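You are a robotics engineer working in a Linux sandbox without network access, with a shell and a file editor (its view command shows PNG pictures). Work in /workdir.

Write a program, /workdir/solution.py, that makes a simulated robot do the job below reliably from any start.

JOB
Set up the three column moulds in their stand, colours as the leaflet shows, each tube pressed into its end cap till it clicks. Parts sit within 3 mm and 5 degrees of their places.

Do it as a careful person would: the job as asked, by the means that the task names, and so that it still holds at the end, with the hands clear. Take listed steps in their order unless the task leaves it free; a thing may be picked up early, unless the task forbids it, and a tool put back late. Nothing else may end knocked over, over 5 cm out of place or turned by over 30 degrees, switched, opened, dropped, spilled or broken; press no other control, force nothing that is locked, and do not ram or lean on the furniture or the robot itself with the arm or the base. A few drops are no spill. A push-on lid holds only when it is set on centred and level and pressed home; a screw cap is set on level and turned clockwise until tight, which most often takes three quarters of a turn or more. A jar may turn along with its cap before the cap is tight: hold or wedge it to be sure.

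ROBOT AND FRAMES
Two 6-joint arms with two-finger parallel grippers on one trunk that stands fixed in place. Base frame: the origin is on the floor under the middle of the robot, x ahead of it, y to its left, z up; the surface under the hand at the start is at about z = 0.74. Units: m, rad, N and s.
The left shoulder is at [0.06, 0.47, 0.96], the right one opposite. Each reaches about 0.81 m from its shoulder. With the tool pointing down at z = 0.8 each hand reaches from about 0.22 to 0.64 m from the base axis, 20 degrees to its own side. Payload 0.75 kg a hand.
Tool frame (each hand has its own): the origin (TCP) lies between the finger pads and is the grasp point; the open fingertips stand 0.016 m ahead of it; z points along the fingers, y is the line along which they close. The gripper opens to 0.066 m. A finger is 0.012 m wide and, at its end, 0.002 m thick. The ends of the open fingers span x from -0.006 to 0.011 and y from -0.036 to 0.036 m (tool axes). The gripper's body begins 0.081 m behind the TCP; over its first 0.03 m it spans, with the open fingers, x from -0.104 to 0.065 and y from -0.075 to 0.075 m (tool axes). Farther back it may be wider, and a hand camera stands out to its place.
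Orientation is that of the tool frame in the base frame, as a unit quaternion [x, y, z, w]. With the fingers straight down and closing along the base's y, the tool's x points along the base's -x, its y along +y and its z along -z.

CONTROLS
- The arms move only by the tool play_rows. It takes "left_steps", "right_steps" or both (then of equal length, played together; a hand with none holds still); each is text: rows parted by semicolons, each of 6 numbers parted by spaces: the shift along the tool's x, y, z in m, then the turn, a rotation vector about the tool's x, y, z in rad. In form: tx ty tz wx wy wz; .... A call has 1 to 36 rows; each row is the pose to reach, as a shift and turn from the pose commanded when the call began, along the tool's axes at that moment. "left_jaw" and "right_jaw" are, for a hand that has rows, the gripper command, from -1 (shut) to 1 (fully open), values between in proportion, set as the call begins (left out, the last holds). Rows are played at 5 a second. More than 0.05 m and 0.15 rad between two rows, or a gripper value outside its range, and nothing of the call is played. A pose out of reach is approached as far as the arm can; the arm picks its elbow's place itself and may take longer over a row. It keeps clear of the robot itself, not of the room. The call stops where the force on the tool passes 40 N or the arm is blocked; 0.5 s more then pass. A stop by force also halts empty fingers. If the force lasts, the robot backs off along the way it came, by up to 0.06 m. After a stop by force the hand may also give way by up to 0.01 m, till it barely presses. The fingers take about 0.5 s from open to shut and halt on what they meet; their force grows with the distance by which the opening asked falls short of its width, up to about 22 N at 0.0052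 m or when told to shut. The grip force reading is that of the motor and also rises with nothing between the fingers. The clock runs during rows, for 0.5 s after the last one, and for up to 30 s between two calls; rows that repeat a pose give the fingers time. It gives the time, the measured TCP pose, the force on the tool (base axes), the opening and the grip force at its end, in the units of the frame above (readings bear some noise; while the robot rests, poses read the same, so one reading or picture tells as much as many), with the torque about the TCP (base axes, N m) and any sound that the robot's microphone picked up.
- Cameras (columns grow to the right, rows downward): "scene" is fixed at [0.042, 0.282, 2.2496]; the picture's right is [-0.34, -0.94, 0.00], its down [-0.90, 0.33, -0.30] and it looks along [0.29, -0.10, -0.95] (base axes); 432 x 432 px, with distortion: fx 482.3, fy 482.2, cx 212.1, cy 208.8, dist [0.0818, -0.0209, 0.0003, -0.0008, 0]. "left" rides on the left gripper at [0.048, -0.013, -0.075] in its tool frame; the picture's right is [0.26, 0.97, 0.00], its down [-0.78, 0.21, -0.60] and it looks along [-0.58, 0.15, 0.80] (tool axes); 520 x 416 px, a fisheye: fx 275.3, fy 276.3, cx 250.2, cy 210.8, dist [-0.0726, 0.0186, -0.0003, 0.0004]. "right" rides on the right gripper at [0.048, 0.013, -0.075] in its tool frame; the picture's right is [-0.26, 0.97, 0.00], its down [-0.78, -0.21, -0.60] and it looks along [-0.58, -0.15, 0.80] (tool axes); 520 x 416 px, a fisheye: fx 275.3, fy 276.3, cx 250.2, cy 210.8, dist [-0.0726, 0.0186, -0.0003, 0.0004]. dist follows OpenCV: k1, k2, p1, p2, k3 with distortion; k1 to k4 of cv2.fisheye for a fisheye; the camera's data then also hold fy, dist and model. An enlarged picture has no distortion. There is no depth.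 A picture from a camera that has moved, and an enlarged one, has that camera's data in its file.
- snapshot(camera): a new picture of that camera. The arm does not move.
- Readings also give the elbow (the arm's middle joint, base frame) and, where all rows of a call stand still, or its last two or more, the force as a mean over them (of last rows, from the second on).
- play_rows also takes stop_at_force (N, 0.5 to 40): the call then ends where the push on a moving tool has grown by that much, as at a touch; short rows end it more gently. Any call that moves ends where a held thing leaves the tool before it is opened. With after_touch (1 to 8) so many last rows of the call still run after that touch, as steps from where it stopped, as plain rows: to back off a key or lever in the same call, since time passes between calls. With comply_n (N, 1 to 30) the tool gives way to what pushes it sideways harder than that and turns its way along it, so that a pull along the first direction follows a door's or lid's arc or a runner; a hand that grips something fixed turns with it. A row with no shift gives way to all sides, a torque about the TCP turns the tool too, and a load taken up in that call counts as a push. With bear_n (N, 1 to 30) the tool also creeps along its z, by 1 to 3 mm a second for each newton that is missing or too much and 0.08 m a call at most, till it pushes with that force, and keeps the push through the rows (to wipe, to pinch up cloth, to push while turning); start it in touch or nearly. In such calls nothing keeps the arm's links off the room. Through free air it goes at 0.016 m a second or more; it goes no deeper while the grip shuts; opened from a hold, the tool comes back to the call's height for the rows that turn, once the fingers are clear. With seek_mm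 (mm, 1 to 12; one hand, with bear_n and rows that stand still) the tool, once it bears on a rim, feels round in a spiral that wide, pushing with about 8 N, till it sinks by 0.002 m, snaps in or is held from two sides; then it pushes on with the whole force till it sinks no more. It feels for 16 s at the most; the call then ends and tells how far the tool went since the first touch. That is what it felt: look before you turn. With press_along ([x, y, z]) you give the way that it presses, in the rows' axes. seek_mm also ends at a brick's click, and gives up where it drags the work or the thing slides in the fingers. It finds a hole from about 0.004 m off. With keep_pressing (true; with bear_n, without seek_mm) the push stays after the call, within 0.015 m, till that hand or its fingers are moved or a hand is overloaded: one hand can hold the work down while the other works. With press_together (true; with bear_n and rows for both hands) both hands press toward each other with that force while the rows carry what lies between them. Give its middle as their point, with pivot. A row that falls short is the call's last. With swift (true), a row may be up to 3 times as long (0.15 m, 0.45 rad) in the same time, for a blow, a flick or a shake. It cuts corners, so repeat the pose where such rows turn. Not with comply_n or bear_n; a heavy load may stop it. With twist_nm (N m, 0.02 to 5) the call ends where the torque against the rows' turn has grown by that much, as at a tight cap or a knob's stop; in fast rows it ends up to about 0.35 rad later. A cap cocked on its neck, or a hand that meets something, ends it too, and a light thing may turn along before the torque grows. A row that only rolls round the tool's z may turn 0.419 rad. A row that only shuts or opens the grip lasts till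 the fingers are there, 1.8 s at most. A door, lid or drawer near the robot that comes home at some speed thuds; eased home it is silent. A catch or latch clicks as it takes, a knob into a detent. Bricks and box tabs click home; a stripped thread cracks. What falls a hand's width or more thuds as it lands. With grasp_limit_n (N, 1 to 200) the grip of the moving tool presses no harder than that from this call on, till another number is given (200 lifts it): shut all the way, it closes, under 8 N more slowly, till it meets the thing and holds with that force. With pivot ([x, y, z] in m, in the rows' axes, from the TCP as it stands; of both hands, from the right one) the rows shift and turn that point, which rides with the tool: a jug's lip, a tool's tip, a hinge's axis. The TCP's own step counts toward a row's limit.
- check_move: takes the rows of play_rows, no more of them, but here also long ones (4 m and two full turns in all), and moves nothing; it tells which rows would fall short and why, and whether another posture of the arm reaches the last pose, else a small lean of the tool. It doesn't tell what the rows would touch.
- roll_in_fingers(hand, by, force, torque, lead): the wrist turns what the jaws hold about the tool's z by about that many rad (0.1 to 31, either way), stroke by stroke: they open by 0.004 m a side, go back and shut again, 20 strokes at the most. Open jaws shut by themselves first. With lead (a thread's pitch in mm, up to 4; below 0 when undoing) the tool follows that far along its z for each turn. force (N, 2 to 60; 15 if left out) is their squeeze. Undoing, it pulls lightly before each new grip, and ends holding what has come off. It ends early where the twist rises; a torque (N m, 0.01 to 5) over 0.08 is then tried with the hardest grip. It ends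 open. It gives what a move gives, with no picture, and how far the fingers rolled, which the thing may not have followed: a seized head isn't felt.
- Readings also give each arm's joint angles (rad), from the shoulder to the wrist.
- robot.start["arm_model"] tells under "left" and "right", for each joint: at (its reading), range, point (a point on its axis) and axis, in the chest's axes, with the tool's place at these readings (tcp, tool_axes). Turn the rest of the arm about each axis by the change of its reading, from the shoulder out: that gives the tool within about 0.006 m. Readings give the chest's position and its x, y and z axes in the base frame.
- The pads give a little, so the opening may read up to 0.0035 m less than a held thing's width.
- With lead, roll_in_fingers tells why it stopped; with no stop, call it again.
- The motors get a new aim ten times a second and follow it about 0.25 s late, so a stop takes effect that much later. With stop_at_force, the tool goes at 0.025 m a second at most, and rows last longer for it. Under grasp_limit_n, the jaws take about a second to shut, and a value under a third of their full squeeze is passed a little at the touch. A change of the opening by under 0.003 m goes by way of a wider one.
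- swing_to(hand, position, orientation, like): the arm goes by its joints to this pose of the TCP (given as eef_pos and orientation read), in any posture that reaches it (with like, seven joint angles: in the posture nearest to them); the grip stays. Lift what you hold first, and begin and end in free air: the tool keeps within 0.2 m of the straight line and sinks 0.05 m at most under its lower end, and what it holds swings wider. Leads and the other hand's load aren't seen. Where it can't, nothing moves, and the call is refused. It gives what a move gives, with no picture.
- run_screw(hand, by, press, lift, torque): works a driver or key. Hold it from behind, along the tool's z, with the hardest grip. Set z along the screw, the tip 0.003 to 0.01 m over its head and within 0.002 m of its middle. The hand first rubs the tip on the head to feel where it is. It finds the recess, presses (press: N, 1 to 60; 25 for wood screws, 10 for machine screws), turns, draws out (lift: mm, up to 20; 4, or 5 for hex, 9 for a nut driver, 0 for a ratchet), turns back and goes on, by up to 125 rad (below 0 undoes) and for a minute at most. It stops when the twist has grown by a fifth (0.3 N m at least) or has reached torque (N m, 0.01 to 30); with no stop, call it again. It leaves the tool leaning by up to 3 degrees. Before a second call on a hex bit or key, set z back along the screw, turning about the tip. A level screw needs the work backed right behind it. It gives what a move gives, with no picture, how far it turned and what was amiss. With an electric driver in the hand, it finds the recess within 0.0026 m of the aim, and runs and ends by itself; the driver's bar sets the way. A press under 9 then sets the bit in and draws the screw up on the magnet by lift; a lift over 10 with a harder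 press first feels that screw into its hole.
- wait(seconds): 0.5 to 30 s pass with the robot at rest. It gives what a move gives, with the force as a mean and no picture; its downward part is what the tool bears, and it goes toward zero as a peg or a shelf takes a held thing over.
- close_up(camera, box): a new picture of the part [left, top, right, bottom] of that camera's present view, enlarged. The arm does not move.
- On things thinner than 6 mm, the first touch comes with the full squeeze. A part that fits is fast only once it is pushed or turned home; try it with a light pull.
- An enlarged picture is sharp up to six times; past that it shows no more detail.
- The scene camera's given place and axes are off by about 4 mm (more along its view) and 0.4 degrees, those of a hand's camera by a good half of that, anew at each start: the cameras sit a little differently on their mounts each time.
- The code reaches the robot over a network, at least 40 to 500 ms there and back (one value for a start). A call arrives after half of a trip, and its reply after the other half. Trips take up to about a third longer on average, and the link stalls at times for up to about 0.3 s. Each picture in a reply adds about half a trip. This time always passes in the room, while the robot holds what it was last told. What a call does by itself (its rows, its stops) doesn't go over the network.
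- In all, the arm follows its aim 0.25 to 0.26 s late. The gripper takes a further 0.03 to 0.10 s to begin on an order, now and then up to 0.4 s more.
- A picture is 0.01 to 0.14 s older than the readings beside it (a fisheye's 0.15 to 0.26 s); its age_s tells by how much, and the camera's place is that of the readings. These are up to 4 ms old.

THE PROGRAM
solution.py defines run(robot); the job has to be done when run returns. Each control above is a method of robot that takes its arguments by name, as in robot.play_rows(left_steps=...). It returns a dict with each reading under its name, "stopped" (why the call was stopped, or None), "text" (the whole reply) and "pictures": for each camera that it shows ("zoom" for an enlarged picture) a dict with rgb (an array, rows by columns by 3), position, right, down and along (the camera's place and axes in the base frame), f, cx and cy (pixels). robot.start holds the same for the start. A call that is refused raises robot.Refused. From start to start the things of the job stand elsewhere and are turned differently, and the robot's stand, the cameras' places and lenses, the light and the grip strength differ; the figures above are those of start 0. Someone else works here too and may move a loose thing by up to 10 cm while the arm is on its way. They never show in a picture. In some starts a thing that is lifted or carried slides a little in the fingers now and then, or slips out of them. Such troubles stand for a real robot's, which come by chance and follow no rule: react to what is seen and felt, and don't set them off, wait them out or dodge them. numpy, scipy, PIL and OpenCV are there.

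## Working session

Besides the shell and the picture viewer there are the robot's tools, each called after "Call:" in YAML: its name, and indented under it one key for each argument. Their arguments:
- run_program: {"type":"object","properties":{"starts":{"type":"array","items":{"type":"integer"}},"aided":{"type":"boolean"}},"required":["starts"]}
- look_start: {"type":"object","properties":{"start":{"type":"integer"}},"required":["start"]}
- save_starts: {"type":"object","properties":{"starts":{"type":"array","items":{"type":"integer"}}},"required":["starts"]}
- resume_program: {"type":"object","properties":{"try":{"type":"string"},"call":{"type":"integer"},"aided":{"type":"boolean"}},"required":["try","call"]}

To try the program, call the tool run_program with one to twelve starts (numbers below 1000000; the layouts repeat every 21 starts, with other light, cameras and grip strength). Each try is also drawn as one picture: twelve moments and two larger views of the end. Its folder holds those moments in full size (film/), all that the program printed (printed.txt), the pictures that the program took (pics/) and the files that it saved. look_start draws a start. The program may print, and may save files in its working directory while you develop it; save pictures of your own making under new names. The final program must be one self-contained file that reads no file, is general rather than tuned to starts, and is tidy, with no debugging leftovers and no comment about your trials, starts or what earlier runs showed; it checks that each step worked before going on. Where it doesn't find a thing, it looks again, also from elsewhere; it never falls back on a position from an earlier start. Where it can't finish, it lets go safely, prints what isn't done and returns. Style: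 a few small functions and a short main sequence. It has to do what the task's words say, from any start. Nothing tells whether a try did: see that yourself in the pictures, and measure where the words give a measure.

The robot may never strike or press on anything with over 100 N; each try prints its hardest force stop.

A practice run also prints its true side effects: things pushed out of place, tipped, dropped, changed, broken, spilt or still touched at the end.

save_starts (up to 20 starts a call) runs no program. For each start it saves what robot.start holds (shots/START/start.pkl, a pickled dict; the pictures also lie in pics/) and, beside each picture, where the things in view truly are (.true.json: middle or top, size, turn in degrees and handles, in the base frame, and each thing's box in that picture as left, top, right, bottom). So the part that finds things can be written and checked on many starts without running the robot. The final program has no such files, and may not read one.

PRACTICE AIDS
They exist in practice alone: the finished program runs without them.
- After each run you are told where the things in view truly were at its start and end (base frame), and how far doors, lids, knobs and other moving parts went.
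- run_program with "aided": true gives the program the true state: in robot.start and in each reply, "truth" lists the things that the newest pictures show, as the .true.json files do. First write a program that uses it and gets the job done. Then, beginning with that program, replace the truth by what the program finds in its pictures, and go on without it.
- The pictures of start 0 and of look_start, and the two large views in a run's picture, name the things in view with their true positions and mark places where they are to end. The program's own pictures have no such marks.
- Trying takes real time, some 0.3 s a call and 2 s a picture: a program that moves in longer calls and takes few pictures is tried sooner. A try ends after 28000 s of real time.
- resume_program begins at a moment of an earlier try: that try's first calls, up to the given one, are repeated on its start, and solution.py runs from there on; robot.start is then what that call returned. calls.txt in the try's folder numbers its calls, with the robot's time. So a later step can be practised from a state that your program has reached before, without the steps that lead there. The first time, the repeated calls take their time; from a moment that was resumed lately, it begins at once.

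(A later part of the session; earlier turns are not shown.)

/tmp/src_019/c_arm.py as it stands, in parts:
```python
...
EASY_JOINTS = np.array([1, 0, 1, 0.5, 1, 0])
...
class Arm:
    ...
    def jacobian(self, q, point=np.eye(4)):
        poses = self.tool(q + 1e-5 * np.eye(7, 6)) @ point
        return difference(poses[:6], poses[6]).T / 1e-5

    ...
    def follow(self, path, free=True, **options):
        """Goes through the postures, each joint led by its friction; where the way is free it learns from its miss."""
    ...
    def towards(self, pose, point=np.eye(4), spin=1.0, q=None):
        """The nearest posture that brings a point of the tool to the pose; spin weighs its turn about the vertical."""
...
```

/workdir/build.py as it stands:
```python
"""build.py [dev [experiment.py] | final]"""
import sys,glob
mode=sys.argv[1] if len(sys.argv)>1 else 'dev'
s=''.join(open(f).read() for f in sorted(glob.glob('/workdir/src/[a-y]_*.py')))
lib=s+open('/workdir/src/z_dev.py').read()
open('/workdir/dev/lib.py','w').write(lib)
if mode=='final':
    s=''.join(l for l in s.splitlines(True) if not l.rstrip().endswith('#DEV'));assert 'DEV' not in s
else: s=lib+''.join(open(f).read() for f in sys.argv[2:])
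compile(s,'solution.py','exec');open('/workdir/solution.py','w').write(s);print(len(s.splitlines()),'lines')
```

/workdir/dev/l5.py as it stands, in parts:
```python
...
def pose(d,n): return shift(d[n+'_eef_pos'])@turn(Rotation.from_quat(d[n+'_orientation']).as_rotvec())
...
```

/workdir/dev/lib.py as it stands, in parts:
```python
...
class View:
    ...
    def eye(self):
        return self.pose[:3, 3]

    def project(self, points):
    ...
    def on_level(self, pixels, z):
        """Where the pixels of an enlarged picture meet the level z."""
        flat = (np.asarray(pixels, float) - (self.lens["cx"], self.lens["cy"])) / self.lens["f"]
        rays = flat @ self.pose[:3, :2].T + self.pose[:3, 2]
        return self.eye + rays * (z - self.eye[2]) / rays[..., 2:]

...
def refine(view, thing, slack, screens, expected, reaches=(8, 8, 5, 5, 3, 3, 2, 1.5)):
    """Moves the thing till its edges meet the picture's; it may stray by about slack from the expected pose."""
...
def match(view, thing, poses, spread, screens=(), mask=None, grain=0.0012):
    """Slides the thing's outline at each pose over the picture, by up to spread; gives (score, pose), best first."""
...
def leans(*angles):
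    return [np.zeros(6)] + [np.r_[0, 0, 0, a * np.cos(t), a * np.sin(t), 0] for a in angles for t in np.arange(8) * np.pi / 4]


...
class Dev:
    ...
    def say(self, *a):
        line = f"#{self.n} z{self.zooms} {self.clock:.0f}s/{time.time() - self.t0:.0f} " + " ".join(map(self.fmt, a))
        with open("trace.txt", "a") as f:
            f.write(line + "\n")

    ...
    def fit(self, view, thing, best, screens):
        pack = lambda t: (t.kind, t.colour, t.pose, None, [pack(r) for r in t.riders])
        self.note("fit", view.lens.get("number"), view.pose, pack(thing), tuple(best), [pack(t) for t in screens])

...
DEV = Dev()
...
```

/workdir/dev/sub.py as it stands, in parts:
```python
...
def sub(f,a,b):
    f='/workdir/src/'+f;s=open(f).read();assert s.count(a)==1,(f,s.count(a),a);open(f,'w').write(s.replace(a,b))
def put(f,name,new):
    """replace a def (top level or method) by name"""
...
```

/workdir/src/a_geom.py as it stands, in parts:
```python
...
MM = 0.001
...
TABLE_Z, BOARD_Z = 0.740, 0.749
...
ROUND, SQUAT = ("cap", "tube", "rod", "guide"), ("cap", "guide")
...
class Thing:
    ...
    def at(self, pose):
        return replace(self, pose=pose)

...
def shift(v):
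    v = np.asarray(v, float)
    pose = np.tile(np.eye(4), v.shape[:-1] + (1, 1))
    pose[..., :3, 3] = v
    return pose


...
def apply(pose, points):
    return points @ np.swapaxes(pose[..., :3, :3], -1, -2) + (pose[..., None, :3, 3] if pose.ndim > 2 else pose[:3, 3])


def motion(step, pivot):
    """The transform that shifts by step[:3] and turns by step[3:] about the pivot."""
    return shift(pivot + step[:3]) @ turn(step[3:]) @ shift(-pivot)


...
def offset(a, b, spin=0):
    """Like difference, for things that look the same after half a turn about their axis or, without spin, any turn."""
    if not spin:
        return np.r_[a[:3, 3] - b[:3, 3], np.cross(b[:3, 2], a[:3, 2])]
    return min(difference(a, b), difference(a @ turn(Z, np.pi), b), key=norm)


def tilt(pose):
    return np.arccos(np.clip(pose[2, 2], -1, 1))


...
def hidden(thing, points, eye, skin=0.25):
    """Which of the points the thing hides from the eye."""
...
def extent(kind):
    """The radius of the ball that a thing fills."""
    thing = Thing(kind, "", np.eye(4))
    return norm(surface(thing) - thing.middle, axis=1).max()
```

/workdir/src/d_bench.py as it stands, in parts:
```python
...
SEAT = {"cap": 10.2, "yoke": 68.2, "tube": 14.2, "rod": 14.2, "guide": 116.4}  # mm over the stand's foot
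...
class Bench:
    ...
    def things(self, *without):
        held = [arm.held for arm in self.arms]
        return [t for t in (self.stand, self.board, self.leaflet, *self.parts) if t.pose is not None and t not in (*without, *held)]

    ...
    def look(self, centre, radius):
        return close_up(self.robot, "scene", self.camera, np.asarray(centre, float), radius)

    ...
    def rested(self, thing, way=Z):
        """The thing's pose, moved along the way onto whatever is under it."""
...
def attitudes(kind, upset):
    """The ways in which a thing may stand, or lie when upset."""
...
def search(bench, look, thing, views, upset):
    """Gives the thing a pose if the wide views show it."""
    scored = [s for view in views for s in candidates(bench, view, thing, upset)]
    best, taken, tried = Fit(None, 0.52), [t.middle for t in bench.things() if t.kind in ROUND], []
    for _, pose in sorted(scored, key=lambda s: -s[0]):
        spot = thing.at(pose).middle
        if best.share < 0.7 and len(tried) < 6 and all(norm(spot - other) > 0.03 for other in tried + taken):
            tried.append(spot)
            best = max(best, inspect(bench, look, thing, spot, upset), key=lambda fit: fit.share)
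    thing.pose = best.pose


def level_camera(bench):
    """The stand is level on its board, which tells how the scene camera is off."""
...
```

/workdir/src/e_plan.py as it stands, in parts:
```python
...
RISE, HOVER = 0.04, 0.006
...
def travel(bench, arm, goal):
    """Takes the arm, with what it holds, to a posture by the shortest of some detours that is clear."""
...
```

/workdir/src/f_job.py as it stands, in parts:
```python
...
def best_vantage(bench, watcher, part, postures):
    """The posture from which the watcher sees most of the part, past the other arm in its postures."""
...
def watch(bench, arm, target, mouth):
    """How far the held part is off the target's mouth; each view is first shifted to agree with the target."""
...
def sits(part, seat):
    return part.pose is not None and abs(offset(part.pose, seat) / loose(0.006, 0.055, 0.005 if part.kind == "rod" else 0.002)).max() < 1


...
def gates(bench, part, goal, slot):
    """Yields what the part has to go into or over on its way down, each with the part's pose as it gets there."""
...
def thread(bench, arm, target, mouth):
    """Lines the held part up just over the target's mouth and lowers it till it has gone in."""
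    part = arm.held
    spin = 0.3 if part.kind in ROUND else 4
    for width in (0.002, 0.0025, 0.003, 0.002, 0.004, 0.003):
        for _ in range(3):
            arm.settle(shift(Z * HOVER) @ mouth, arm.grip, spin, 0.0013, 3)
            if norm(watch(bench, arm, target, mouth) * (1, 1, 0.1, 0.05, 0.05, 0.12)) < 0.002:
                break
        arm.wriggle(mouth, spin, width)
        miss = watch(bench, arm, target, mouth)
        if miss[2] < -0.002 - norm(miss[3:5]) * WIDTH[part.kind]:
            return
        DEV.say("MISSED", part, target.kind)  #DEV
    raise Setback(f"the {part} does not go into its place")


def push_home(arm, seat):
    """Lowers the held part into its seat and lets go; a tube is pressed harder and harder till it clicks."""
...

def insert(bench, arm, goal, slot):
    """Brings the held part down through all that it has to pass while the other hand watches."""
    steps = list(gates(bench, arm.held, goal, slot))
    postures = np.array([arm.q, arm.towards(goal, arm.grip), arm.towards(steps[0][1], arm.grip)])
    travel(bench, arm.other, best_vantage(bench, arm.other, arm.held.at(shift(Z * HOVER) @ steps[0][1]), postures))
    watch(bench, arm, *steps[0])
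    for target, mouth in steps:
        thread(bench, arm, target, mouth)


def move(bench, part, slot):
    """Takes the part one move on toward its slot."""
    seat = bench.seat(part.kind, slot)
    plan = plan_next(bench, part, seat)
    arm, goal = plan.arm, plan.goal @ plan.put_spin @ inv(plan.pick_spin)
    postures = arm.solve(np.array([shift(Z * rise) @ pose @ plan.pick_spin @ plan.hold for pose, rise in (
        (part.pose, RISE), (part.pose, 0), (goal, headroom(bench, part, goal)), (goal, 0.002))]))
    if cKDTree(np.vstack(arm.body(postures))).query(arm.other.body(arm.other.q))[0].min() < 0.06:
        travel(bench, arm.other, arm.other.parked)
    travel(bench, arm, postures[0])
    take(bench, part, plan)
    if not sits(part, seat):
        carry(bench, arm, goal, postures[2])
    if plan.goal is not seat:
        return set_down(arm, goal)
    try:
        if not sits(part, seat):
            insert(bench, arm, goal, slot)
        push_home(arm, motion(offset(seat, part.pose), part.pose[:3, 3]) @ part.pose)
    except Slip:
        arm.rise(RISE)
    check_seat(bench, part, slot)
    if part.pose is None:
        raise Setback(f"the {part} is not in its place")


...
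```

View /tmp/m.png

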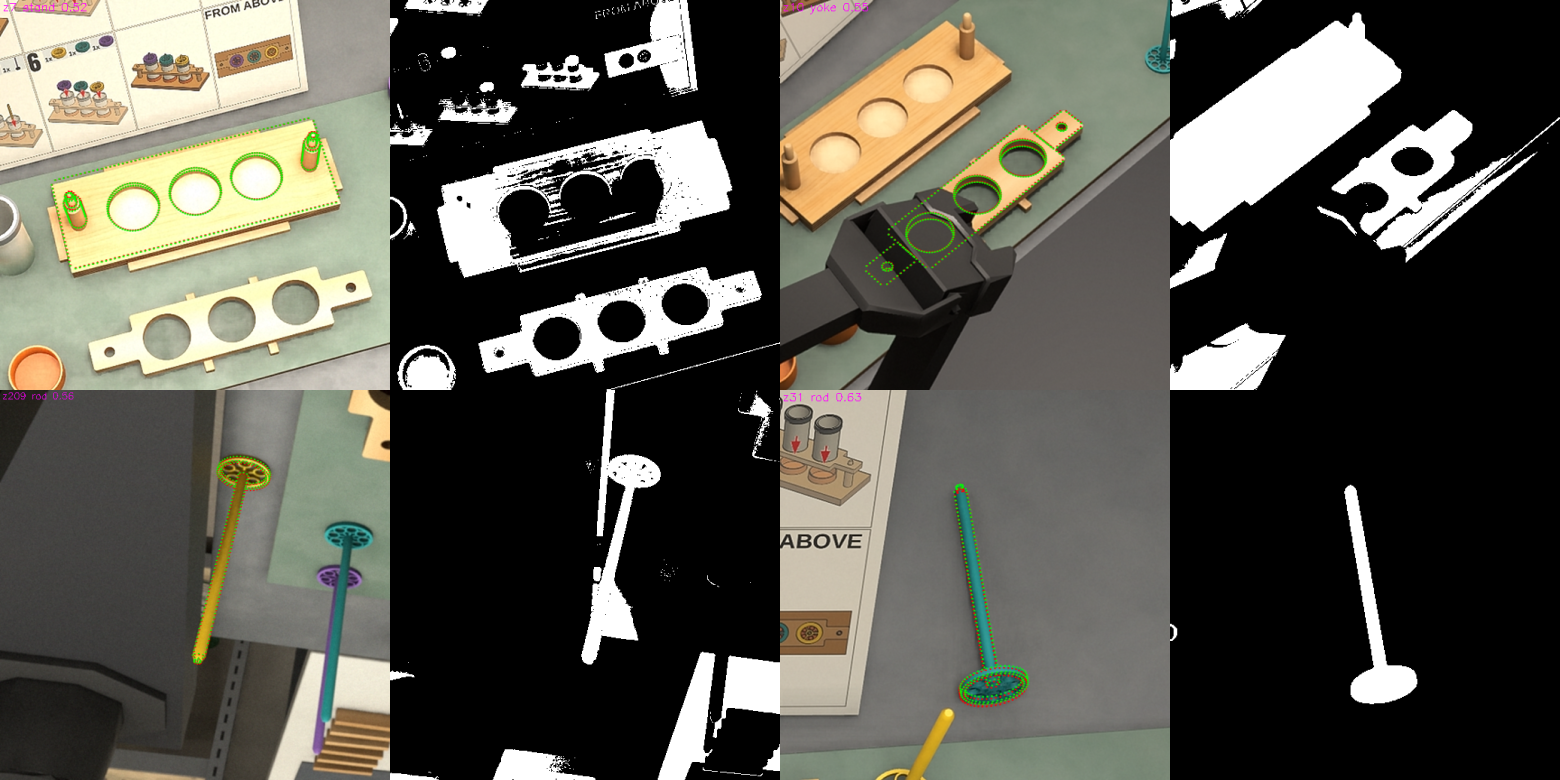

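```bash
cd /workdir/dev && grep "inspect.*yoke" ../runs/01[89]_*/trace.txt | awk '$NF<0.4' | cut -c9-140; cat > /tmp/e.py <<'E'
import sys;sys.path.insert(0,'/workdir/dev')
from sub import *
put('d_bench.py','inspect','''
def collar_right(view, tube):
    """The pose of the tube, turned end for end if its collar would be at the brighter end."""
    ends = view.project(apply(tube.pose, np.outer((6, 104), Z) * MM) + Z * 0.025).astype(int).clip(0, view.size - 1)
    foot, collar = view.rgb[ends[:, 1], ends[:, 0]].sum(1)
    return motion(np.r_[0, 0, 0, Z * np.pi * (collar > foot)], tube.middle) @ tube.pose


def colour_agrees(view, mask, thing):
    """How well the thing's colour fills its outline and ends there, up to 1; wood glares too much to tell."""
    if thing.colour == "wooden":
        return 1
    ground = view.on_level(np.indices(mask.shape)[::-1, ::3, ::3].reshape(2, -1).T, TABLE_Z)
    inside, around = (hidden(thing, ground, view.eye, skin) for skin in (0, -8))
    filled = np.subtract(*(mask[::3, ::3].ravel()[area].sum() / (area.sum() + 1) for area in (inside, around & ~inside)))
    return min(1, filled / (0.5 if abs(thing.pose[2, 2]) < 0.4 else 0.04 if thing.colour == "white" else 0.3))


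def inspect(bench, look, thing, spot, upset):
    """Fits the thing in a close view of the spot; the fit counts only as far as the colour agrees."""
    def rest(pose):
        return bench.rested(thing.at(pose), spot - view.eye)

    def fitted(pose, sway):
        for reaches in ((8, 8, 5, 5, 3), (3, 2, 1.5)):
            pose, *_ = fit = refine(view, thing.at(pose), (0.03, 0.03, 0.0002, sway, sway, 0.2), screens, rest(pose), reaches)
        return fit

    view = look(spot, 0.03 + 1.2 * extent(thing.kind))
    mask, screens = view.mask(thing.colour), [t for t in bench.things() if t.kind in ROUND]
    poses = [shift(spot - thing.at(a).middle) @ a for a in attitudes(thing.kind, upset)]
    for spread, keep in ((0.5 * extent(thing.kind), 12), (0.012, 8)):
        poses = [rest(pose) for _, pose in match(view, thing, poses, spread, screens, mask, 0.002)[:keep]]
        poses = [collar_right(view, thing.at(pose)) for pose in poses] if thing.kind == "tube" else poses
    best = max((fitted(pose, 0.03 if upset or thing.kind not in SEAT else 0.002) for pose in poses), key=lambda fit: fit.count)
    if thing.kind in (*SQUAT, "yoke") and tilt(best.pose) < 0.1:
        leaning = max((fitted(motion(v, thing.at(best.pose).middle) @ best.pose, 0.2) for v in leans(0.27)), key=lambda fit: fit.count)
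        best = leaning if leaning.share > best.share + 0.12 else best
    DEV.fit(view, thing.at(poses[0]), best, screens)  #DEV
    DEV.say("inspect", thing, best, "colour %.2f" % colour_agrees(view, mask, thing.at(best.pose)))  #DEV
    return best._replace(share=best.share * colour_agrees(view, mask, thing.at(best.pose)))
''')
sub('d_bench.py',"""    thing.pose = best.pose


def level""","""    if best.pose is not None and best.share < 0.7 and thing.kind in ROUND:
        best = max(best, inspect(bench, look, thing, thing.at(best.pose).middle, True), key=lambda fit: fit.share)
    thing.pose = best.pose


def level""")
put('c_arm.py','wriggle','''
    def wriggle(self, mouth, spin, width, heights):
        """Lowers what it holds from one height over the mouth to the other, circling by the easy joints to find its way in."""
        rows, corners = np.arange(33), [self.q, *(self.towards(shift(Z * z) @ mouth, self.grip, spin) for z in heights)]
        path = np.stack([np.interp(rows, (-1, 3, 24), joint) for joint in np.transpose(corners)], 1)
        sweep = np.interp(rows, (2, 6, 28, 32), (0, 0.6 * width, width, 0)) * (0.65 * np.exp(0.8j * rows) + 0.35 * np.exp(0.35j * rows))
        slopes = self.jacobian(path[-1], self.grip)[:3] * EASY_JOINTS
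        easy = slopes.T @ inv(slopes @ slopes.T + 0.0003 * np.eye(3))
        self.follow(path + np.c_[sweep.real, sweep.imag] @ easy.T[:2] * EASY_JOINTS, free=False)
''')
sub('f_job.py',"""        arm.wriggle(mouth, spin, width)
""","""        arm.wriggle(mouth, spin, width, (0.001, -0.0075))
        if offset(part.pose, mouth)[2] > (-0.006 if part.kind == "rod" else -0.0035):
            DEV.say("DEEPER", offset(part.pose, mouth))  #DEV
            arm.wriggle(mouth, spin, width, (-0.006, -0.013))
""")
sub('f_job.py',"""        if not sits(part, seat):
            insert(bench, arm, goal, slot)
        push_home(arm, motion(offset(seat, part.pose), part.pose[:3, 3]) @ part.pose)
""","""        push_home(arm, part.pose if sits(part, seat) else insert(bench, arm, goal, slot))
""")
put('f_job.py','insert','''
def insert(bench, arm, goal, slot):
    """Threads the held part while the other hand watches; gives where to push it so that the parts' plays don't add up."""
    steps = list(gates(bench, arm.held, goal, slot))
    postures = np.array([arm.q, arm.towards(goal, arm.grip), arm.towards(steps[0][1], arm.grip)])
    travel(bench, arm.other, best_vantage(bench, arm.other, arm.held.at(shift(Z * HOVER) @ steps[0][1]), postures))
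    watch(bench, arm, *steps[0])
    for target, mouth in steps:
        thread(bench, arm, target, mouth)
    return shift((goal - mouth)[:3, 3] * (1, 1, 0)) @ goal
''')
E
python3 /tmp/e.py && cd .. && python3 build.py dev && cd dev && cat fake.py | head -60
```

```text
018_start78/trace.txt:#14 z12 12s/83 inspect wooden yoke fit[(385.6 -516.9 759.1 t0.0) s-0.05 n-132] filled -0.11
018_start78/trace.txt:#15 z13 12s/86 inspect wooden yoke fit[(284.8 8.0 759.1 t0.0) s0.45 n78] filled 0.33
018_start78/trace.txt:#157 z119 351s/542 inspect wooden yoke fit[(379.6 -516.4 759.0 t0.0) s-0.05 n-139] filled -0.12
018_start78/trace.txt:#296 z231 612s/939 inspect wooden yoke fit[(385.9 -516.9 759.1 t0.0) s-0.04 n-136] filled -0.11
1374 lines
from ld import *
import lib,os
os.makedirs('/tmp/w',exist_ok=True);os.chdir('/tmp/w')
class Fake:
    """emulates scene close-ups from the tiles of run 012"""
    def __init__(s,n):
        r=Run(f'012_start{n}');s.start=pickle.load(open(r.dir+'/start.pkl','rb'));p=pickle.load(open(r.dir+'/parked.pkl','rb'));s.truth=p['truth']+s.start['truth']
        s.whole=View(p['pictures']['scene']);L=s.whole.lens;s.f,s.c=6*L['f'],np.array([6*L['cx'],6*L['cy']]);g=(np.stack(np.meshgrid(np.arange(432),np.arange(432)),-1)*6+2.5-s.c)/s.f;s.big=cv2.resize(cv2.remap(L['rgb'],np.float32(s.whole.project(s.whole.eye+g@s.whole.pose[:3,:2].T+s.whole.pose[:3,2])),None,cv2.INTER_LINEAR,borderMode=cv2.BORDER_REPLICATE),(2592,2592));s.pics=[]
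        for k in range(len(r.zs)):
            t=r.pic(k+1);a=s.f/t['f'];v=View(t);px=s.whole.project(v.on_level(np.stack(np.meshgrid(np.arange(3,432,6),np.arange(3,432,6)),-1),.74))
            ref=cv2.remap(L['rgb'],np.float32(px),None,cv2.INTER_LINEAR,borderMode=cv2.BORDER_REPLICATE);g=np.median((ref+1.)/(cv2.resize(t['rgb'],(72,72),interpolation=cv2.INTER_AREA)+1.),axis=(0,1))
            cv2.warpAffine((t['rgb']*g).clip(0,255).astype(np.uint8),np.array([[a,0,s.c[0]-a*t['cx']],[0,a,s.c[1]-a*t['cy']]]),(2592,2592),dst=s.big,flags=cv2.INTER_LINEAR,borderMode=cv2.BORDER_TRANSPARENT)
        s.proto={k:t[k] for k in('position','right','down','along')}
    def close_up(s,camera,box):
        L=s.whole.lens;b=(np.array(box,float).reshape(2,2)-(L['cx'],L['cy']))/L['f'];r2=(b**2).sum(1,keepdims=True);b=b/(1+L['dist'][0]*r2+L['dist'][1]*r2**2)*s.f+s.c
        h=int(np.ptp(b,axis=0).max()/2);o=(b.mean(0)-h).astype(int);crop=cv2.warpAffine(s.big,np.float32([[1,0,-o[0]],[0,1,-o[1]]]),(2*h,2*h),borderMode=cv2.BORDER_REPLICATE);a=432/(2*h)
        d=dict(s.proto,rgb=cv2.resize(crop,(432,432),interpolation=cv2.INTER_AREA),f=s.f*a,cx=(s.c[0]-o[0]+.5)*a-.5,cy=(s.c[1]-o[1]+.5)*a-.5,number=len(s.pics)+1);s.pics.append(d)
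        return {'pictures':{'zoom':d}}
    def pic(s,n): return s.pics[n-1]
    draw=Run.draw
if __name__=='__main__':
    lib.travel=lambda *a:None;ims=[]
    for n in map(int,sys.argv[2:]):
        t0=time.time();f=Fake(n);b=Bench(f);DEV.log=[];survey(b);o=f'{n} {time.time()-t0:.0f}s z{len(f.pics)} '
        try: o+=''.join(c[0] for c in read_leaflet(b))
        except Exception as e: o+=' LEAFLET '+str(e)
        off=0
        for t in(b.stand,*b.parts):
            if t.pose is None: o+=f' | {t} MISSING';ims+=[f.draw(e) for e in DEV.log if e[2]=='fit' and e[5][:2]==(t.kind,t.colour)][:2];continue
            T=min([x for x in f.truth if x['name'].endswith(t.kind)],key=lambda x:norm(x['centre']-t.middle));d=(t.middle-T['centre']-off)*1000
            if t is b.stand: off=d*(1,1,0)/1000;continue
            e=[e for e in DEV.log if e[2]=='fit' and e[6][0] is t.pose][0]
            if norm(d)>4.5 or abs(np.degrees(tilt(t.pose))-T['tilt'])>4 or e[6][1]<.65: o+=f" | {t} {d} t{np.degrees(tilt(t.pose)):.0f}/{T['tilt']} s{e[6][1]:.2f}";ims.append(f.draw(e))
        print(o);pickle.dump((b.camera,[t.pose for t in(b.stand,b.board,b.leaflet,*b.parts)]),open(f'/tmp/w/survey{n}.pkl','wb'))
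    if ims: cv2.imwrite(f'/tmp/m{sys.argv[1]}.png',mont(ims[:12],4,380))
```

```bash
cd /workdir/dev && export OMP_NUM_THREADS=1 && (timeout 560 python3 fake.py 1 43 44 45 46 47 49 > /tmp/f1.txt 2>&1 & timeout 560 python3 fake.py 2 52 55 56 57 60 61 > /tmp/f2.txt 2>&1; wait; cat /tmp/f1.txt /tmp/f2.txt)
```

```text
43 44s z36 pty | teal rod [1.4 1.5 1.3] t96/97 s0.59
44 42s z34 pty
45 41s z28 pty
46 34s z28 pty
47 27s z22 pty | orange cap [5.3 0.1 0. ] t0/0 s0.86 | teal guide [-5.3  1.3  0.5] t0/0 s0.84
49 28s z22 pty
52 29s z27 pty | yellow guide [-1.2 -0.2 -3.5] t0/10 s0.78
55 37s z27 pty
56 49s z28 pty
57 42s z38 pty
60 27s z22 pty
61 27s z22 pty
```

```bash
cd /workdir && python3 build.py dev && rm -rf /tmp/src_020 && cp -r src /tmp/src_020
```

```text
1374 lines
```

Call:
run_program:
  starts: [105,106,108,111,114,117,119,122,124,125]
  aided: true

```text
start 105: the program ran to its end; ended at 1130 s after 446 calls; force stops 0; side effects: none; picture: runs/020_start105/film.png
truly, at the start (base frame, m): yoke middle [0.397, 0.12, 0.765], turned -90.0 degrees; end cap middle [0.397, 0.335, 0.761], turned -90.0 degrees; pull-through rod middle [0.462, -0.184, 0.824], turned -102.0 degrees; rod guide middle [0.472, -0.377, 0.75], turned 19.0 degrees; end cap middle [0.397, 0.421, 0.761], turned -90.0 degrees; pull-through rod middle [0.586, -0.074, 0.824], turned 91.0 degrees; rod guide middle [0.31, 0.029, 0.754], turned -112.0 degrees; end cap middle [0.378, 0.53, 0.761], turned -121.0 degrees; pull-through rod middle [0.38, -0.179, 0.824], turned -141.0 degrees; rod guide middle [0.608, -0.2, 0.759], turned 102.0 degrees; mould tube middle [0.542, 0.335, 0.804], turned 90.0 degrees; mould tube middle [0.545, 0.454, 0.804], turned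 87.0 degrees; mould tube middle [0.53, 0.619, 0.795], turned 7.0 degrees; column mould board middle [0.482, 0.12, 0.749], turned -90.0 degrees; column stand middle [0.552, 0.12, 0.793], turned -90.0 degrees; leaflet middle [0.772, 0.21, 0.873], turned -83.0 degrees
truly, at the end (base frame, m): yoke middle [0.553, 0.119, 0.823], turned -90.0 degrees; end cap middle [0.553, 0.048, 0.771], turned 149.0 degrees; pull-through rod middle [0.553, 0.19, 0.838], turned -121.0 degrees; rod guide middle [0.554, 0.191, 0.876], turned 80.0 degrees; end cap middle [0.552, 0.118, 0.771], turned -55.0 degrees; pull-through rod middle [0.552, 0.119, 0.838], turned 171.0 degrees; rod guide middle [0.553, 0.118, 0.876], turned -24.0 degrees; end cap middle [0.553, 0.191, 0.771], turned 109.0 degrees; pull-through rod middle [0.554, 0.047, 0.838], turned -98.0 degrees; rod guide middle [0.552, 0.047, 0.876], turned 71.0 degrees; mould tube middle [0.553, 0.048, 0.818], turned 0.0 degrees; mould tube middle [0.552, 0.118, 0.818], turned 35.0 degrees; mould tube middle [0.553, 0.191, 0.818], turned -64.0 degrees

start 106: the program ran to its end; ended at 1388 s after 599 calls; force stops 0; side effects: none; picture: runs/020_start106/film.png
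truly, at the start (base frame, m): yoke middle [0.397, 0.07, 0.765], turned -90.0 degrees; end cap middle [0.397, 0.285, 0.761], turned -90.0 degrees; pull-through rod middle [0.657, -0.415, 0.815], turned -50.0 degrees; rod guide middle [0.453, -0.154, 0.759], turned -64.0 degrees; end cap middle [0.397, 0.371, 0.761], turned -90.0 degrees; pull-through rod middle [0.736, -0.204, 0.752], turned 92.0 degrees; rod guide middle [0.421, -0.265, 0.759], turned 54.0 degrees; end cap middle [0.396, 0.519, 0.757], turned -14.0 degrees; pull-through rod middle [0.594, -0.138, 0.824], turned -84.0 degrees; rod guide middle [0.316, -0.17, 0.755], turned -175.0 degrees; mould tube middle [0.542, 0.285, 0.804], turned 90.0 degrees; mould tube middle [0.542, 0.371, 0.804], turned 90.0 degrees; mould tube middle [0.509, 0.562, 0.766], turned 175.0 degrees; column mould board middle [0.482, 0.07, 0.749], turned -90.0 degrees; column stand middle [0.552, 0.07, 0.793], turned -90.0 degrees; leaflet middle [0.767, 0.084, 0.873], turned -94.0 degrees
truly, at the end (base frame, m): yoke middle [0.552, 0.069, 0.823], turned -90.0 degrees; end cap middle [0.552, -0.002, 0.771], turned -168.0 degrees; pull-through rod middle [0.55, 0.141, 0.838], turned 31.0 degrees; rod guide middle [0.551, 0.142, 0.876], turned -34.0 degrees; end cap middle [0.551, 0.07, 0.771], turned 162.0 degrees; pull-through rod middle [0.55, 0.07, 0.838], turned 73.0 degrees; rod guide middle [0.551, 0.07, 0.876], turned 104.0 degrees; end cap middle [0.552, 0.141, 0.771], turned -156.0 degrees; pull-through rod middle [0.552, -0.001, 0.838], turned -38.0 degrees; rod guide middle [0.551, -0.002, 0.876], turned 44.0 degrees; mould tube middle [0.552, -0.002, 0.818], turned -30.0 degrees; mould tube middle [0.551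, 0.07, 0.818], turned 22.0 degrees; mould tube middle [0.552, 0.141, 0.818], turned 102.0 degrees
Trying again: the orange cap is not where it was.

start 108: the program ran to its end; ended at 1299 s after 508 calls; force stops 0; side effects: none; picture: runs/020_start108/film.png
truly, at the start (base frame, m): yoke middle [0.397, 0.02, 0.765], turned -90.0 degrees; end cap middle [0.397, 0.235, 0.761], turned -90.0 degrees; pull-through rod middle [0.591, -0.265, 0.824], turned -108.0 degrees; rod guide middle [0.592, -0.361, 0.759], turned 11.0 degrees; end cap middle [0.397, 0.321, 0.761], turned -90.0 degrees; pull-through rod middle [0.515, -0.391, 0.824], turned 50.0 degrees; rod guide middle [0.367, -0.247, 0.759], turned -12.0 degrees; end cap middle [0.406, 0.455, 0.759], turned 8.0 degrees; pull-through rod middle [0.336, -0.461, 0.815], turned -108.0 degrees; rod guide middle [0.31, -0.364, 0.754], turned -96.0 degrees; mould tube middle [0.542, 0.235, 0.804], turned 90.0 degrees; mould tube middle [0.542, 0.321, 0.804], turned 90.0 degrees; mould tube middle [0.469, 0.534, 0.766], turned -158.0 degrees; column mould board middle [0.482, 0.02, 0.749], turned -90.0 degrees; column stand middle [0.552, 0.02, 0.793], turned -90.0 degrees
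truly, at the end (base frame, m): yoke middle [0.553, 0.021, 0.823], turned -90.0 degrees; end cap middle [0.554, -0.052, 0.771], turned -143.0 degrees; pull-through rod middle [0.553, 0.093, 0.838], turned -39.0 degrees; rod guide middle [0.553, 0.093, 0.876], turned 71.0 degrees; end cap middle [0.554, 0.02, 0.771], turned 148.0 degrees; pull-through rod middle [0.553, 0.022, 0.838], turned 154.0 degrees; rod guide middle [0.554, 0.021, 0.876], turned 167.0 degrees; end cap middle [0.553, 0.093, 0.771], turned -177.0 degrees; pull-through rod middle [0.555, -0.051, 0.838], turned 83.0 degrees; rod guide middle [0.554, -0.051, 0.876], turned 149.0 degrees; mould tube middle [0.554, -0.052, 0.818], turned 10.0 degrees; mould tube middle [0.554, 0.02, 0.818], turned -2.0 degrees; mould tube middle [0.553, 0.093, 0.818], turned -154.0 degrees

start 111: the program ran to its end; ended at 1217 s after 515 calls; force stops 0; side effects: none; picture: runs/020_start111/film.png
truly, at the start (base frame, m): yoke middle [0.397, 0.02, 0.765], turned -90.0 degrees; end cap middle [0.397, 0.235, 0.761], turned -90.0 degrees; pull-through rod middle [0.491, -0.393, 0.824], turned 149.0 degrees; rod guide middle [0.622, -0.307, 0.759], turned 114.0 degrees; end cap middle [0.397, 0.321, 0.761], turned -90.0 degrees; pull-through rod middle [0.615, -0.459, 0.815], turned 66.0 degrees; rod guide middle [0.321, -0.366, 0.756], turned 8.0 degrees; end cap middle [0.397, 0.407, 0.761], turned -90.0 degrees; pull-through rod middle [0.345, -0.215, 0.824], turned -93.0 degrees; rod guide middle [0.424, -0.296, 0.759], turned 104.0 degrees; mould tube middle [0.542, 0.235, 0.804], turned 90.0 degrees; mould tube middle [0.542, 0.321, 0.804], turned 90.0 degrees; mould tube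 middle [0.635, 0.528, 0.795], turned -167.0 degrees; column mould board middle [0.482, 0.02, 0.749], turned -90.0 degrees; column stand middle [0.552, 0.02, 0.793], turned -90.0 degrees
truly, at the end (base frame, m): yoke middle [0.553, 0.019, 0.823], turned -90.0 degrees; end cap middle [0.552, -0.052, 0.771], turned -163.0 degrees; pull-through rod middle [0.554, 0.092, 0.838], turned -90.0 degrees; rod guide middle [0.553, 0.092, 0.876], turned 134.0 degrees; end cap middle [0.552, 0.02, 0.771], turned 145.0 degrees; pull-through rod middle [0.551, 0.021, 0.838], turned 174.0 degrees; rod guide middle [0.552, 0.021, 0.876], turned -162.0 degrees; end cap middle [0.553, 0.091, 0.771], turned 161.0 degrees; pull-through rod middle [0.553, -0.051, 0.838], turned -10.0 degrees; rod guide middle [0.553, -0.052, 0.876], turned -156.0 degrees; mould tube middle [0.552, -0.052, 0.818], turned -10.0 degrees; mould tube middle [0.552, 0.02, 0.818], turned 122.0 degrees; mould tube middle [0.553, 0.091, 0.818], turned 150.0 degrees
Trying again: the orange cap has left the fingers.
Trying again: the orange cap is not where it was.

start 114: the program ran to its end; ended at 1238 s after 477 calls; force stops 0; side effects: none; picture: runs/020_start114/film.png
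truly, at the start (base frame, m): yoke middle [0.397, 0.02, 0.765], turned -90.0 degrees; end cap middle [0.397, 0.235, 0.761], turned -90.0 degrees; pull-through rod middle [0.359, -0.457, 0.815], turned 44.0 degrees; rod guide middle [0.577, -0.246, 0.759], turned -176.0 degrees; end cap middle [0.397, 0.321, 0.761], turned -90.0 degrees; pull-through rod middle [0.587, -0.487, 0.815], turned 161.0 degrees; rod guide middle [0.571, -0.337, 0.759], turned 15.0 degrees; end cap middle [0.409, 0.512, 0.752], turned 137.0 degrees; pull-through rod middle [0.557, -0.177, 0.824], turned -87.0 degrees; rod guide middle [0.316, -0.245, 0.755], turned 72.0 degrees; mould tube middle [0.542, 0.235, 0.804], turned 90.0 degrees; mould tube middle [0.542, 0.321, 0.804], turned 90.0 degrees; mould tube middle [0.51, 0.503, 0.795], turned 135.0 degrees; column mould board middle [0.482, 0.02, 0.749], turned -90.0 degrees; column stand middle [0.552, 0.02, 0.793], turned -90.0 degrees
truly, at the end (base frame, m): yoke middle [0.552, 0.021, 0.823], turned -90.0 degrees; end cap middle [0.551, -0.051, 0.771], turned -167.0 degrees; pull-through rod middle [0.551, 0.093, 0.838], turned -55.0 degrees; rod guide middle [0.552, 0.093, 0.876], turned -118.0 degrees; end cap middle [0.551, 0.021, 0.771], turned -33.0 degrees; pull-through rod middle [0.552, 0.021, 0.838], turned -68.0 degrees; rod guide middle [0.552, 0.021, 0.876], turned -14.0 degrees; end cap middle [0.552, 0.093, 0.771], turned -123.0 degrees; pull-through rod middle [0.551, -0.051, 0.838], turned -107.0 degrees; rod guide middle [0.55, -0.051, 0.876], turned -38.0 degrees; mould tube middle [0.551, -0.051, 0.818], turned -11.0 degrees; mould tube middle [0.551, 0.021, 0.818], turned 121.0 degrees; mould tube middle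 [0.552, 0.093, 0.818], turned 124.0 degrees

start 117: the program ran to its end; ended at 1220 s after 522 calls; force stops 0; side effects: none; picture: runs/020_start117/film.png
truly, at the start (base frame, m): yoke middle [0.397, 0.12, 0.765], turned -90.0 degrees; end cap middle [0.397, 0.335, 0.761], turned -90.0 degrees; pull-through rod middle [0.523, -0.097, 0.824], turned 80.0 degrees; rod guide middle [0.366, -0.177, 0.759], turned 145.0 degrees; end cap middle [0.397, 0.421, 0.761], turned -90.0 degrees; pull-through rod middle [0.425, -0.383, 0.815], turned -36.0 degrees; rod guide middle [0.644, -0.242, 0.756], turned -168.0 degrees; end cap middle [0.396, 0.529, 0.761], turned -28.0 degrees; pull-through rod middle [0.61, -0.146, 0.824], turned -179.0 degrees; rod guide middle [0.316, -0.086, 0.755], turned -90.0 degrees; mould tube middle [0.542, 0.335, 0.804], turned 90.0 degrees; mould tube middle [0.542, 0.421, 0.804], turned 90.0 degrees; mould tube middle [0.542, 0.507, 0.804], turned 90.0 degrees; column mould board middle [0.482, 0.12, 0.749], turned -90.0 degrees; column stand middle [0.552, 0.12, 0.793], turned -90.0 degrees
truly, at the end (base frame, m): yoke middle [0.552, 0.12, 0.823], turned -90.0 degrees; end cap middle [0.552, 0.047, 0.771], turned 148.0 degrees; pull-through rod middle [0.552, 0.191, 0.838], turned 150.0 degrees; rod guide middle [0.552, 0.192, 0.876], turned 105.0 degrees; end cap middle [0.552, 0.12, 0.771], turned 159.0 degrees; pull-through rod middle [0.553, 0.12, 0.838], turned 124.0 degrees; rod guide middle [0.552, 0.12, 0.876], turned 166.0 degrees; end cap middle [0.552, 0.191, 0.771], turned 169.0 degrees; pull-through rod middle [0.553, 0.047, 0.838], turned -134.0 degrees; rod guide middle [0.553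, 0.047, 0.876], turned 152.0 degrees; mould tube middle [0.552, 0.047, 0.818], turned 32.0 degrees; mould tube middle [0.552, 0.12, 0.818], turned 20.0 degrees; mould tube middle [0.552, 0.191, 0.818], turned 29.0 degrees
Trying again: the left arm has no clear way.

start 119: the program ran to its end; ended at 1259 s after 512 calls; force stops 0; side effects: none; picture: runs/020_start119/film.png
truly, at the start (base frame, m): yoke middle [0.397, 0.07, 0.765], turned -90.0 degrees; end cap middle [0.397, 0.285, 0.761], turned -90.0 degrees; pull-through rod middle [0.623, -0.173, 0.824], turned 77.0 degrees; rod guide middle [0.451, -0.261, 0.759], turned 35.0 degrees; end cap middle [0.42, 0.396, 0.761], turned 160.0 degrees; pull-through rod middle [0.555, -0.209, 0.824], turned 116.0 degrees; rod guide middle [0.404, -0.408, 0.75], turned 32.0 degrees; end cap middle [0.394, 0.482, 0.761], turned -178.0 degrees; pull-through rod middle [0.685, -0.447, 0.752], turned 180.0 degrees; rod guide middle [0.336, -0.159, 0.759], turned -170.0 degrees; mould tube middle [0.542, 0.285, 0.804], turned 90.0 degrees; mould tube middle [0.542, 0.371, 0.804], turned 90.0 degrees; mould tube middle [0.533, 0.558, 0.795], turned -20.0 degrees; column mould board middle [0.482, 0.07, 0.749], turned -90.0 degrees; column stand middle [0.552, 0.07, 0.793], turned -90.0 degrees
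truly, at the end (base frame, m): yoke middle [0.551, 0.071, 0.823], turned -90.0 degrees; end cap middle [0.551, -0.001, 0.771], turned -34.0 degrees; pull-through rod middle [0.551, 0.142, 0.838], turned 96.0 degrees; rod guide middle [0.552, 0.142, 0.876], turned 95.0 degrees; end cap middle [0.552, 0.071, 0.771], turned -157.0 degrees; pull-through rod middle [0.552, 0.072, 0.838], turned -169.0 degrees; rod guide middle [0.552, 0.071, 0.876], turned -16.0 degrees; end cap middle [0.552, 0.142, 0.771], turned 53.0 degrees; pull-through rod middle [0.55, 0.0, 0.838], turned -11.0 degrees; rod guide middle [0.551, -0.001, 0.876], turned -79.0 degrees; mould tube middle [0.551, -0.001, 0.818], turned -9.0 degrees; mould tube middle [0.552, 0.071, 0.818], turned 90.0 degrees; mould tube middle [0.552, 0.142, 0.818], turned -49.0 degrees

start 122: the program ran to its end; ended at 1051 s after 446 calls; force stops 0; side effects: none; picture: runs/020_start122/film.png
truly, at the start (base frame, m): yoke middle [0.397, 0.02, 0.765], turned -90.0 degrees; end cap middle [0.397, 0.235, 0.761], turned -90.0 degrees; pull-through rod middle [0.307, -0.314, 0.815], turned -21.0 degrees; rod guide middle [0.47, -0.299, 0.759], turned -14.0 degrees; end cap middle [0.397, 0.321, 0.761], turned -90.0 degrees; pull-through rod middle [0.409, -0.461, 0.815], turned -15.0 degrees; rod guide middle [0.511, -0.195, 0.759], turned 18.0 degrees; end cap middle [0.409, 0.523, 0.752], turned 139.0 degrees; pull-through rod middle [0.551, -0.343, 0.824], turned -113.0 degrees; rod guide middle [0.306, -0.011, 0.751], turned 2.0 degrees; mould tube middle [0.542, 0.235, 0.804], turned 90.0 degrees; mould tube middle [0.542, 0.321, 0.804], turned 90.0 degrees; mould tube middle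 [0.561, 0.525, 0.795], turned 106.0 degrees; column mould board middle [0.482, 0.02, 0.749], turned -90.0 degrees; column stand middle [0.552, 0.02, 0.793], turned -90.0 degrees
truly, at the end (base frame, m): yoke middle [0.551, 0.02, 0.823], turned -90.0 degrees; end cap middle [0.552, -0.052, 0.771], turned -145.0 degrees; pull-through rod middle [0.55, 0.091, 0.838], turned 110.0 degrees; rod guide middle [0.551, 0.091, 0.876], turned 46.0 degrees; end cap middle [0.551, 0.02, 0.771], turned -38.0 degrees; pull-through rod middle [0.551, 0.02, 0.838], turned -143.0 degrees; rod guide middle [0.551, 0.02, 0.876], turned -23.0 degrees; end cap middle [0.551, 0.091, 0.771], turned -61.0 degrees; pull-through rod middle [0.551, -0.052, 0.838], turned -55.0 degrees; rod guide middle [0.552, -0.053, 0.876], turned -119.0 degrees; mould tube middle [0.552, -0.052, 0.818], turned 12.0 degrees; mould tube middle [0.551, 0.02, 0.818], turned 105.0 degrees; mould tube middle [0.551, 0.091, 0.818], turned 87.0 degrees

start 124: the program ran to its end; ended at 1467 s after 594 calls; force stops 1, the hardest at 41 N; side effects: none; picture: runs/020_start124/film.png
truly, at the start (base frame, m): yoke middle [0.447, 0.02, 0.765], turned -90.0 degrees; end cap middle [0.447, 0.235, 0.761], turned -90.0 degrees; pull-through rod middle [0.759, -0.445, 0.815], turned 94.0 degrees; rod guide middle [0.423, -0.245, 0.759], turned -3.0 degrees; end cap middle [0.447, 0.321, 0.761], turned -90.0 degrees; pull-through rod middle [0.651, -0.197, 0.824], turned -21.0 degrees; rod guide middle [0.36, -0.367, 0.754], turned 94.0 degrees; end cap middle [0.447, 0.52, 0.752], turned 103.0 degrees; pull-through rod middle [0.53, -0.399, 0.824], turned -89.0 degrees; rod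 guide middle [0.545, -0.299, 0.759], turned 67.0 degrees; mould tube middle [0.592, 0.235, 0.804], turned 90.0 degrees; mould tube middle [0.569, 0.395, 0.804], turned 2.0 degrees; mould tube middle [0.6, 0.482, 0.795], turned 48.0 degrees; column mould board middle [0.532, 0.02, 0.749], turned -90.0 degrees; column stand middle [0.602, 0.02, 0.793], turned -90.0 degrees
truly, at the end (base frame, m): yoke middle [0.602, 0.02, 0.823], turned -90.0 degrees; end cap middle [0.601, -0.052, 0.771], turned -35.0 degrees; pull-through rod middle [0.601, 0.092, 0.838], turned 79.0 degrees; rod guide middle [0.602, 0.092, 0.876], turned 8.0 degrees; end cap middle [0.603, 0.02, 0.771], turned 149.0 degrees; pull-through rod middle [0.603, 0.02, 0.838], turned -31.0 degrees; rod guide middle [0.603, 0.019, 0.876], turned 92.0 degrees; end cap middle [0.602, 0.092, 0.771], turned -159.0 degrees; pull-through rod middle [0.602, -0.053, 0.838], turned 26.0 degrees; rod guide middle [0.601, -0.052, 0.876], turned 168.0 degrees; mould tube middle [0.601, -0.052, 0.818], turned 30.0 degrees; mould tube middle [0.603, 0.02, 0.818], turned -121.0 degrees; mould tube middle [0.602, 0.092, 0.818], turned -52.0 degrees
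Trying again: the right arm was stopped in row 25 (right hand): the force on the tool passed its limit at 41 N (the readings are from after the stop); the commanded pose is now the measured one.

start 125: the program ran to its end; ended at 1080 s after 444 calls; force stops 0; side effects: none; picture: runs/020_start125/film.png
truly, at the start (base frame, m): yoke middle [0.397, 0.02, 0.765], turned -90.0 degrees; end cap middle [0.397, 0.235, 0.761], turned -90.0 degrees; pull-through rod middle [0.445, -0.274, 0.824], turned -117.0 degrees; rod guide middle [0.336, -0.277, 0.759], turned 72.0 degrees; end cap middle [0.397, 0.321, 0.761], turned -90.0 degrees; pull-through rod middle [0.54, -0.256, 0.824], turned -98.0 degrees; rod guide middle [0.47, -0.402, 0.759], turned -120.0 degrees; end cap middle [0.494, 0.543, 0.752], turned 120.0 degrees; pull-through rod middle [0.424, -0.188, 0.824], turned 98.0 degrees; rod guide middle [0.315, -0.002, 0.755], turned 9.0 degrees; mould tube middle [0.542, 0.235, 0.804], turned 90.0 degrees; mould tube middle [0.542, 0.321, 0.804], turned 90.0 degrees; mould tube middle [0.537, 0.44, 0.804], turned -141.0 degrees; column mould board middle [0.482, 0.02, 0.749], turned -90.0 degrees; column stand middle [0.552, 0.02, 0.793], turned -90.0 degrees
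truly, at the end (base frame, m): yoke middle [0.551, 0.02, 0.823], turned -90.0 degrees; end cap middle [0.551, -0.053, 0.771], turned -141.0 degrees; pull-through rod middle [0.552, 0.094, 0.838], turned 154.0 degrees; rod guide middle [0.552, 0.093, 0.876], turned 153.0 degrees; end cap middle [0.551, 0.021, 0.771], turned -32.0 degrees; pull-through rod middle [0.552, 0.02, 0.838], turned -168.0 degrees; rod guide middle [0.551, 0.02, 0.876], turned 130.0 degrees; end cap middle [0.552, 0.093, 0.771], turned -99.0 degrees; pull-through rod middle [0.55, -0.053, 0.838], turned 146.0 degrees; rod guide middle [0.551, -0.053, 0.876], turned -77.0 degrees; mould tube middle [0.551, -0.053, 0.818], turned 11.0 degrees; mould tube middle [0.551, 0.021, 0.818], turned 0.0 degrees; mould tube middle [0.552, 0.093, 0.818], turned -149.0 degrees
```

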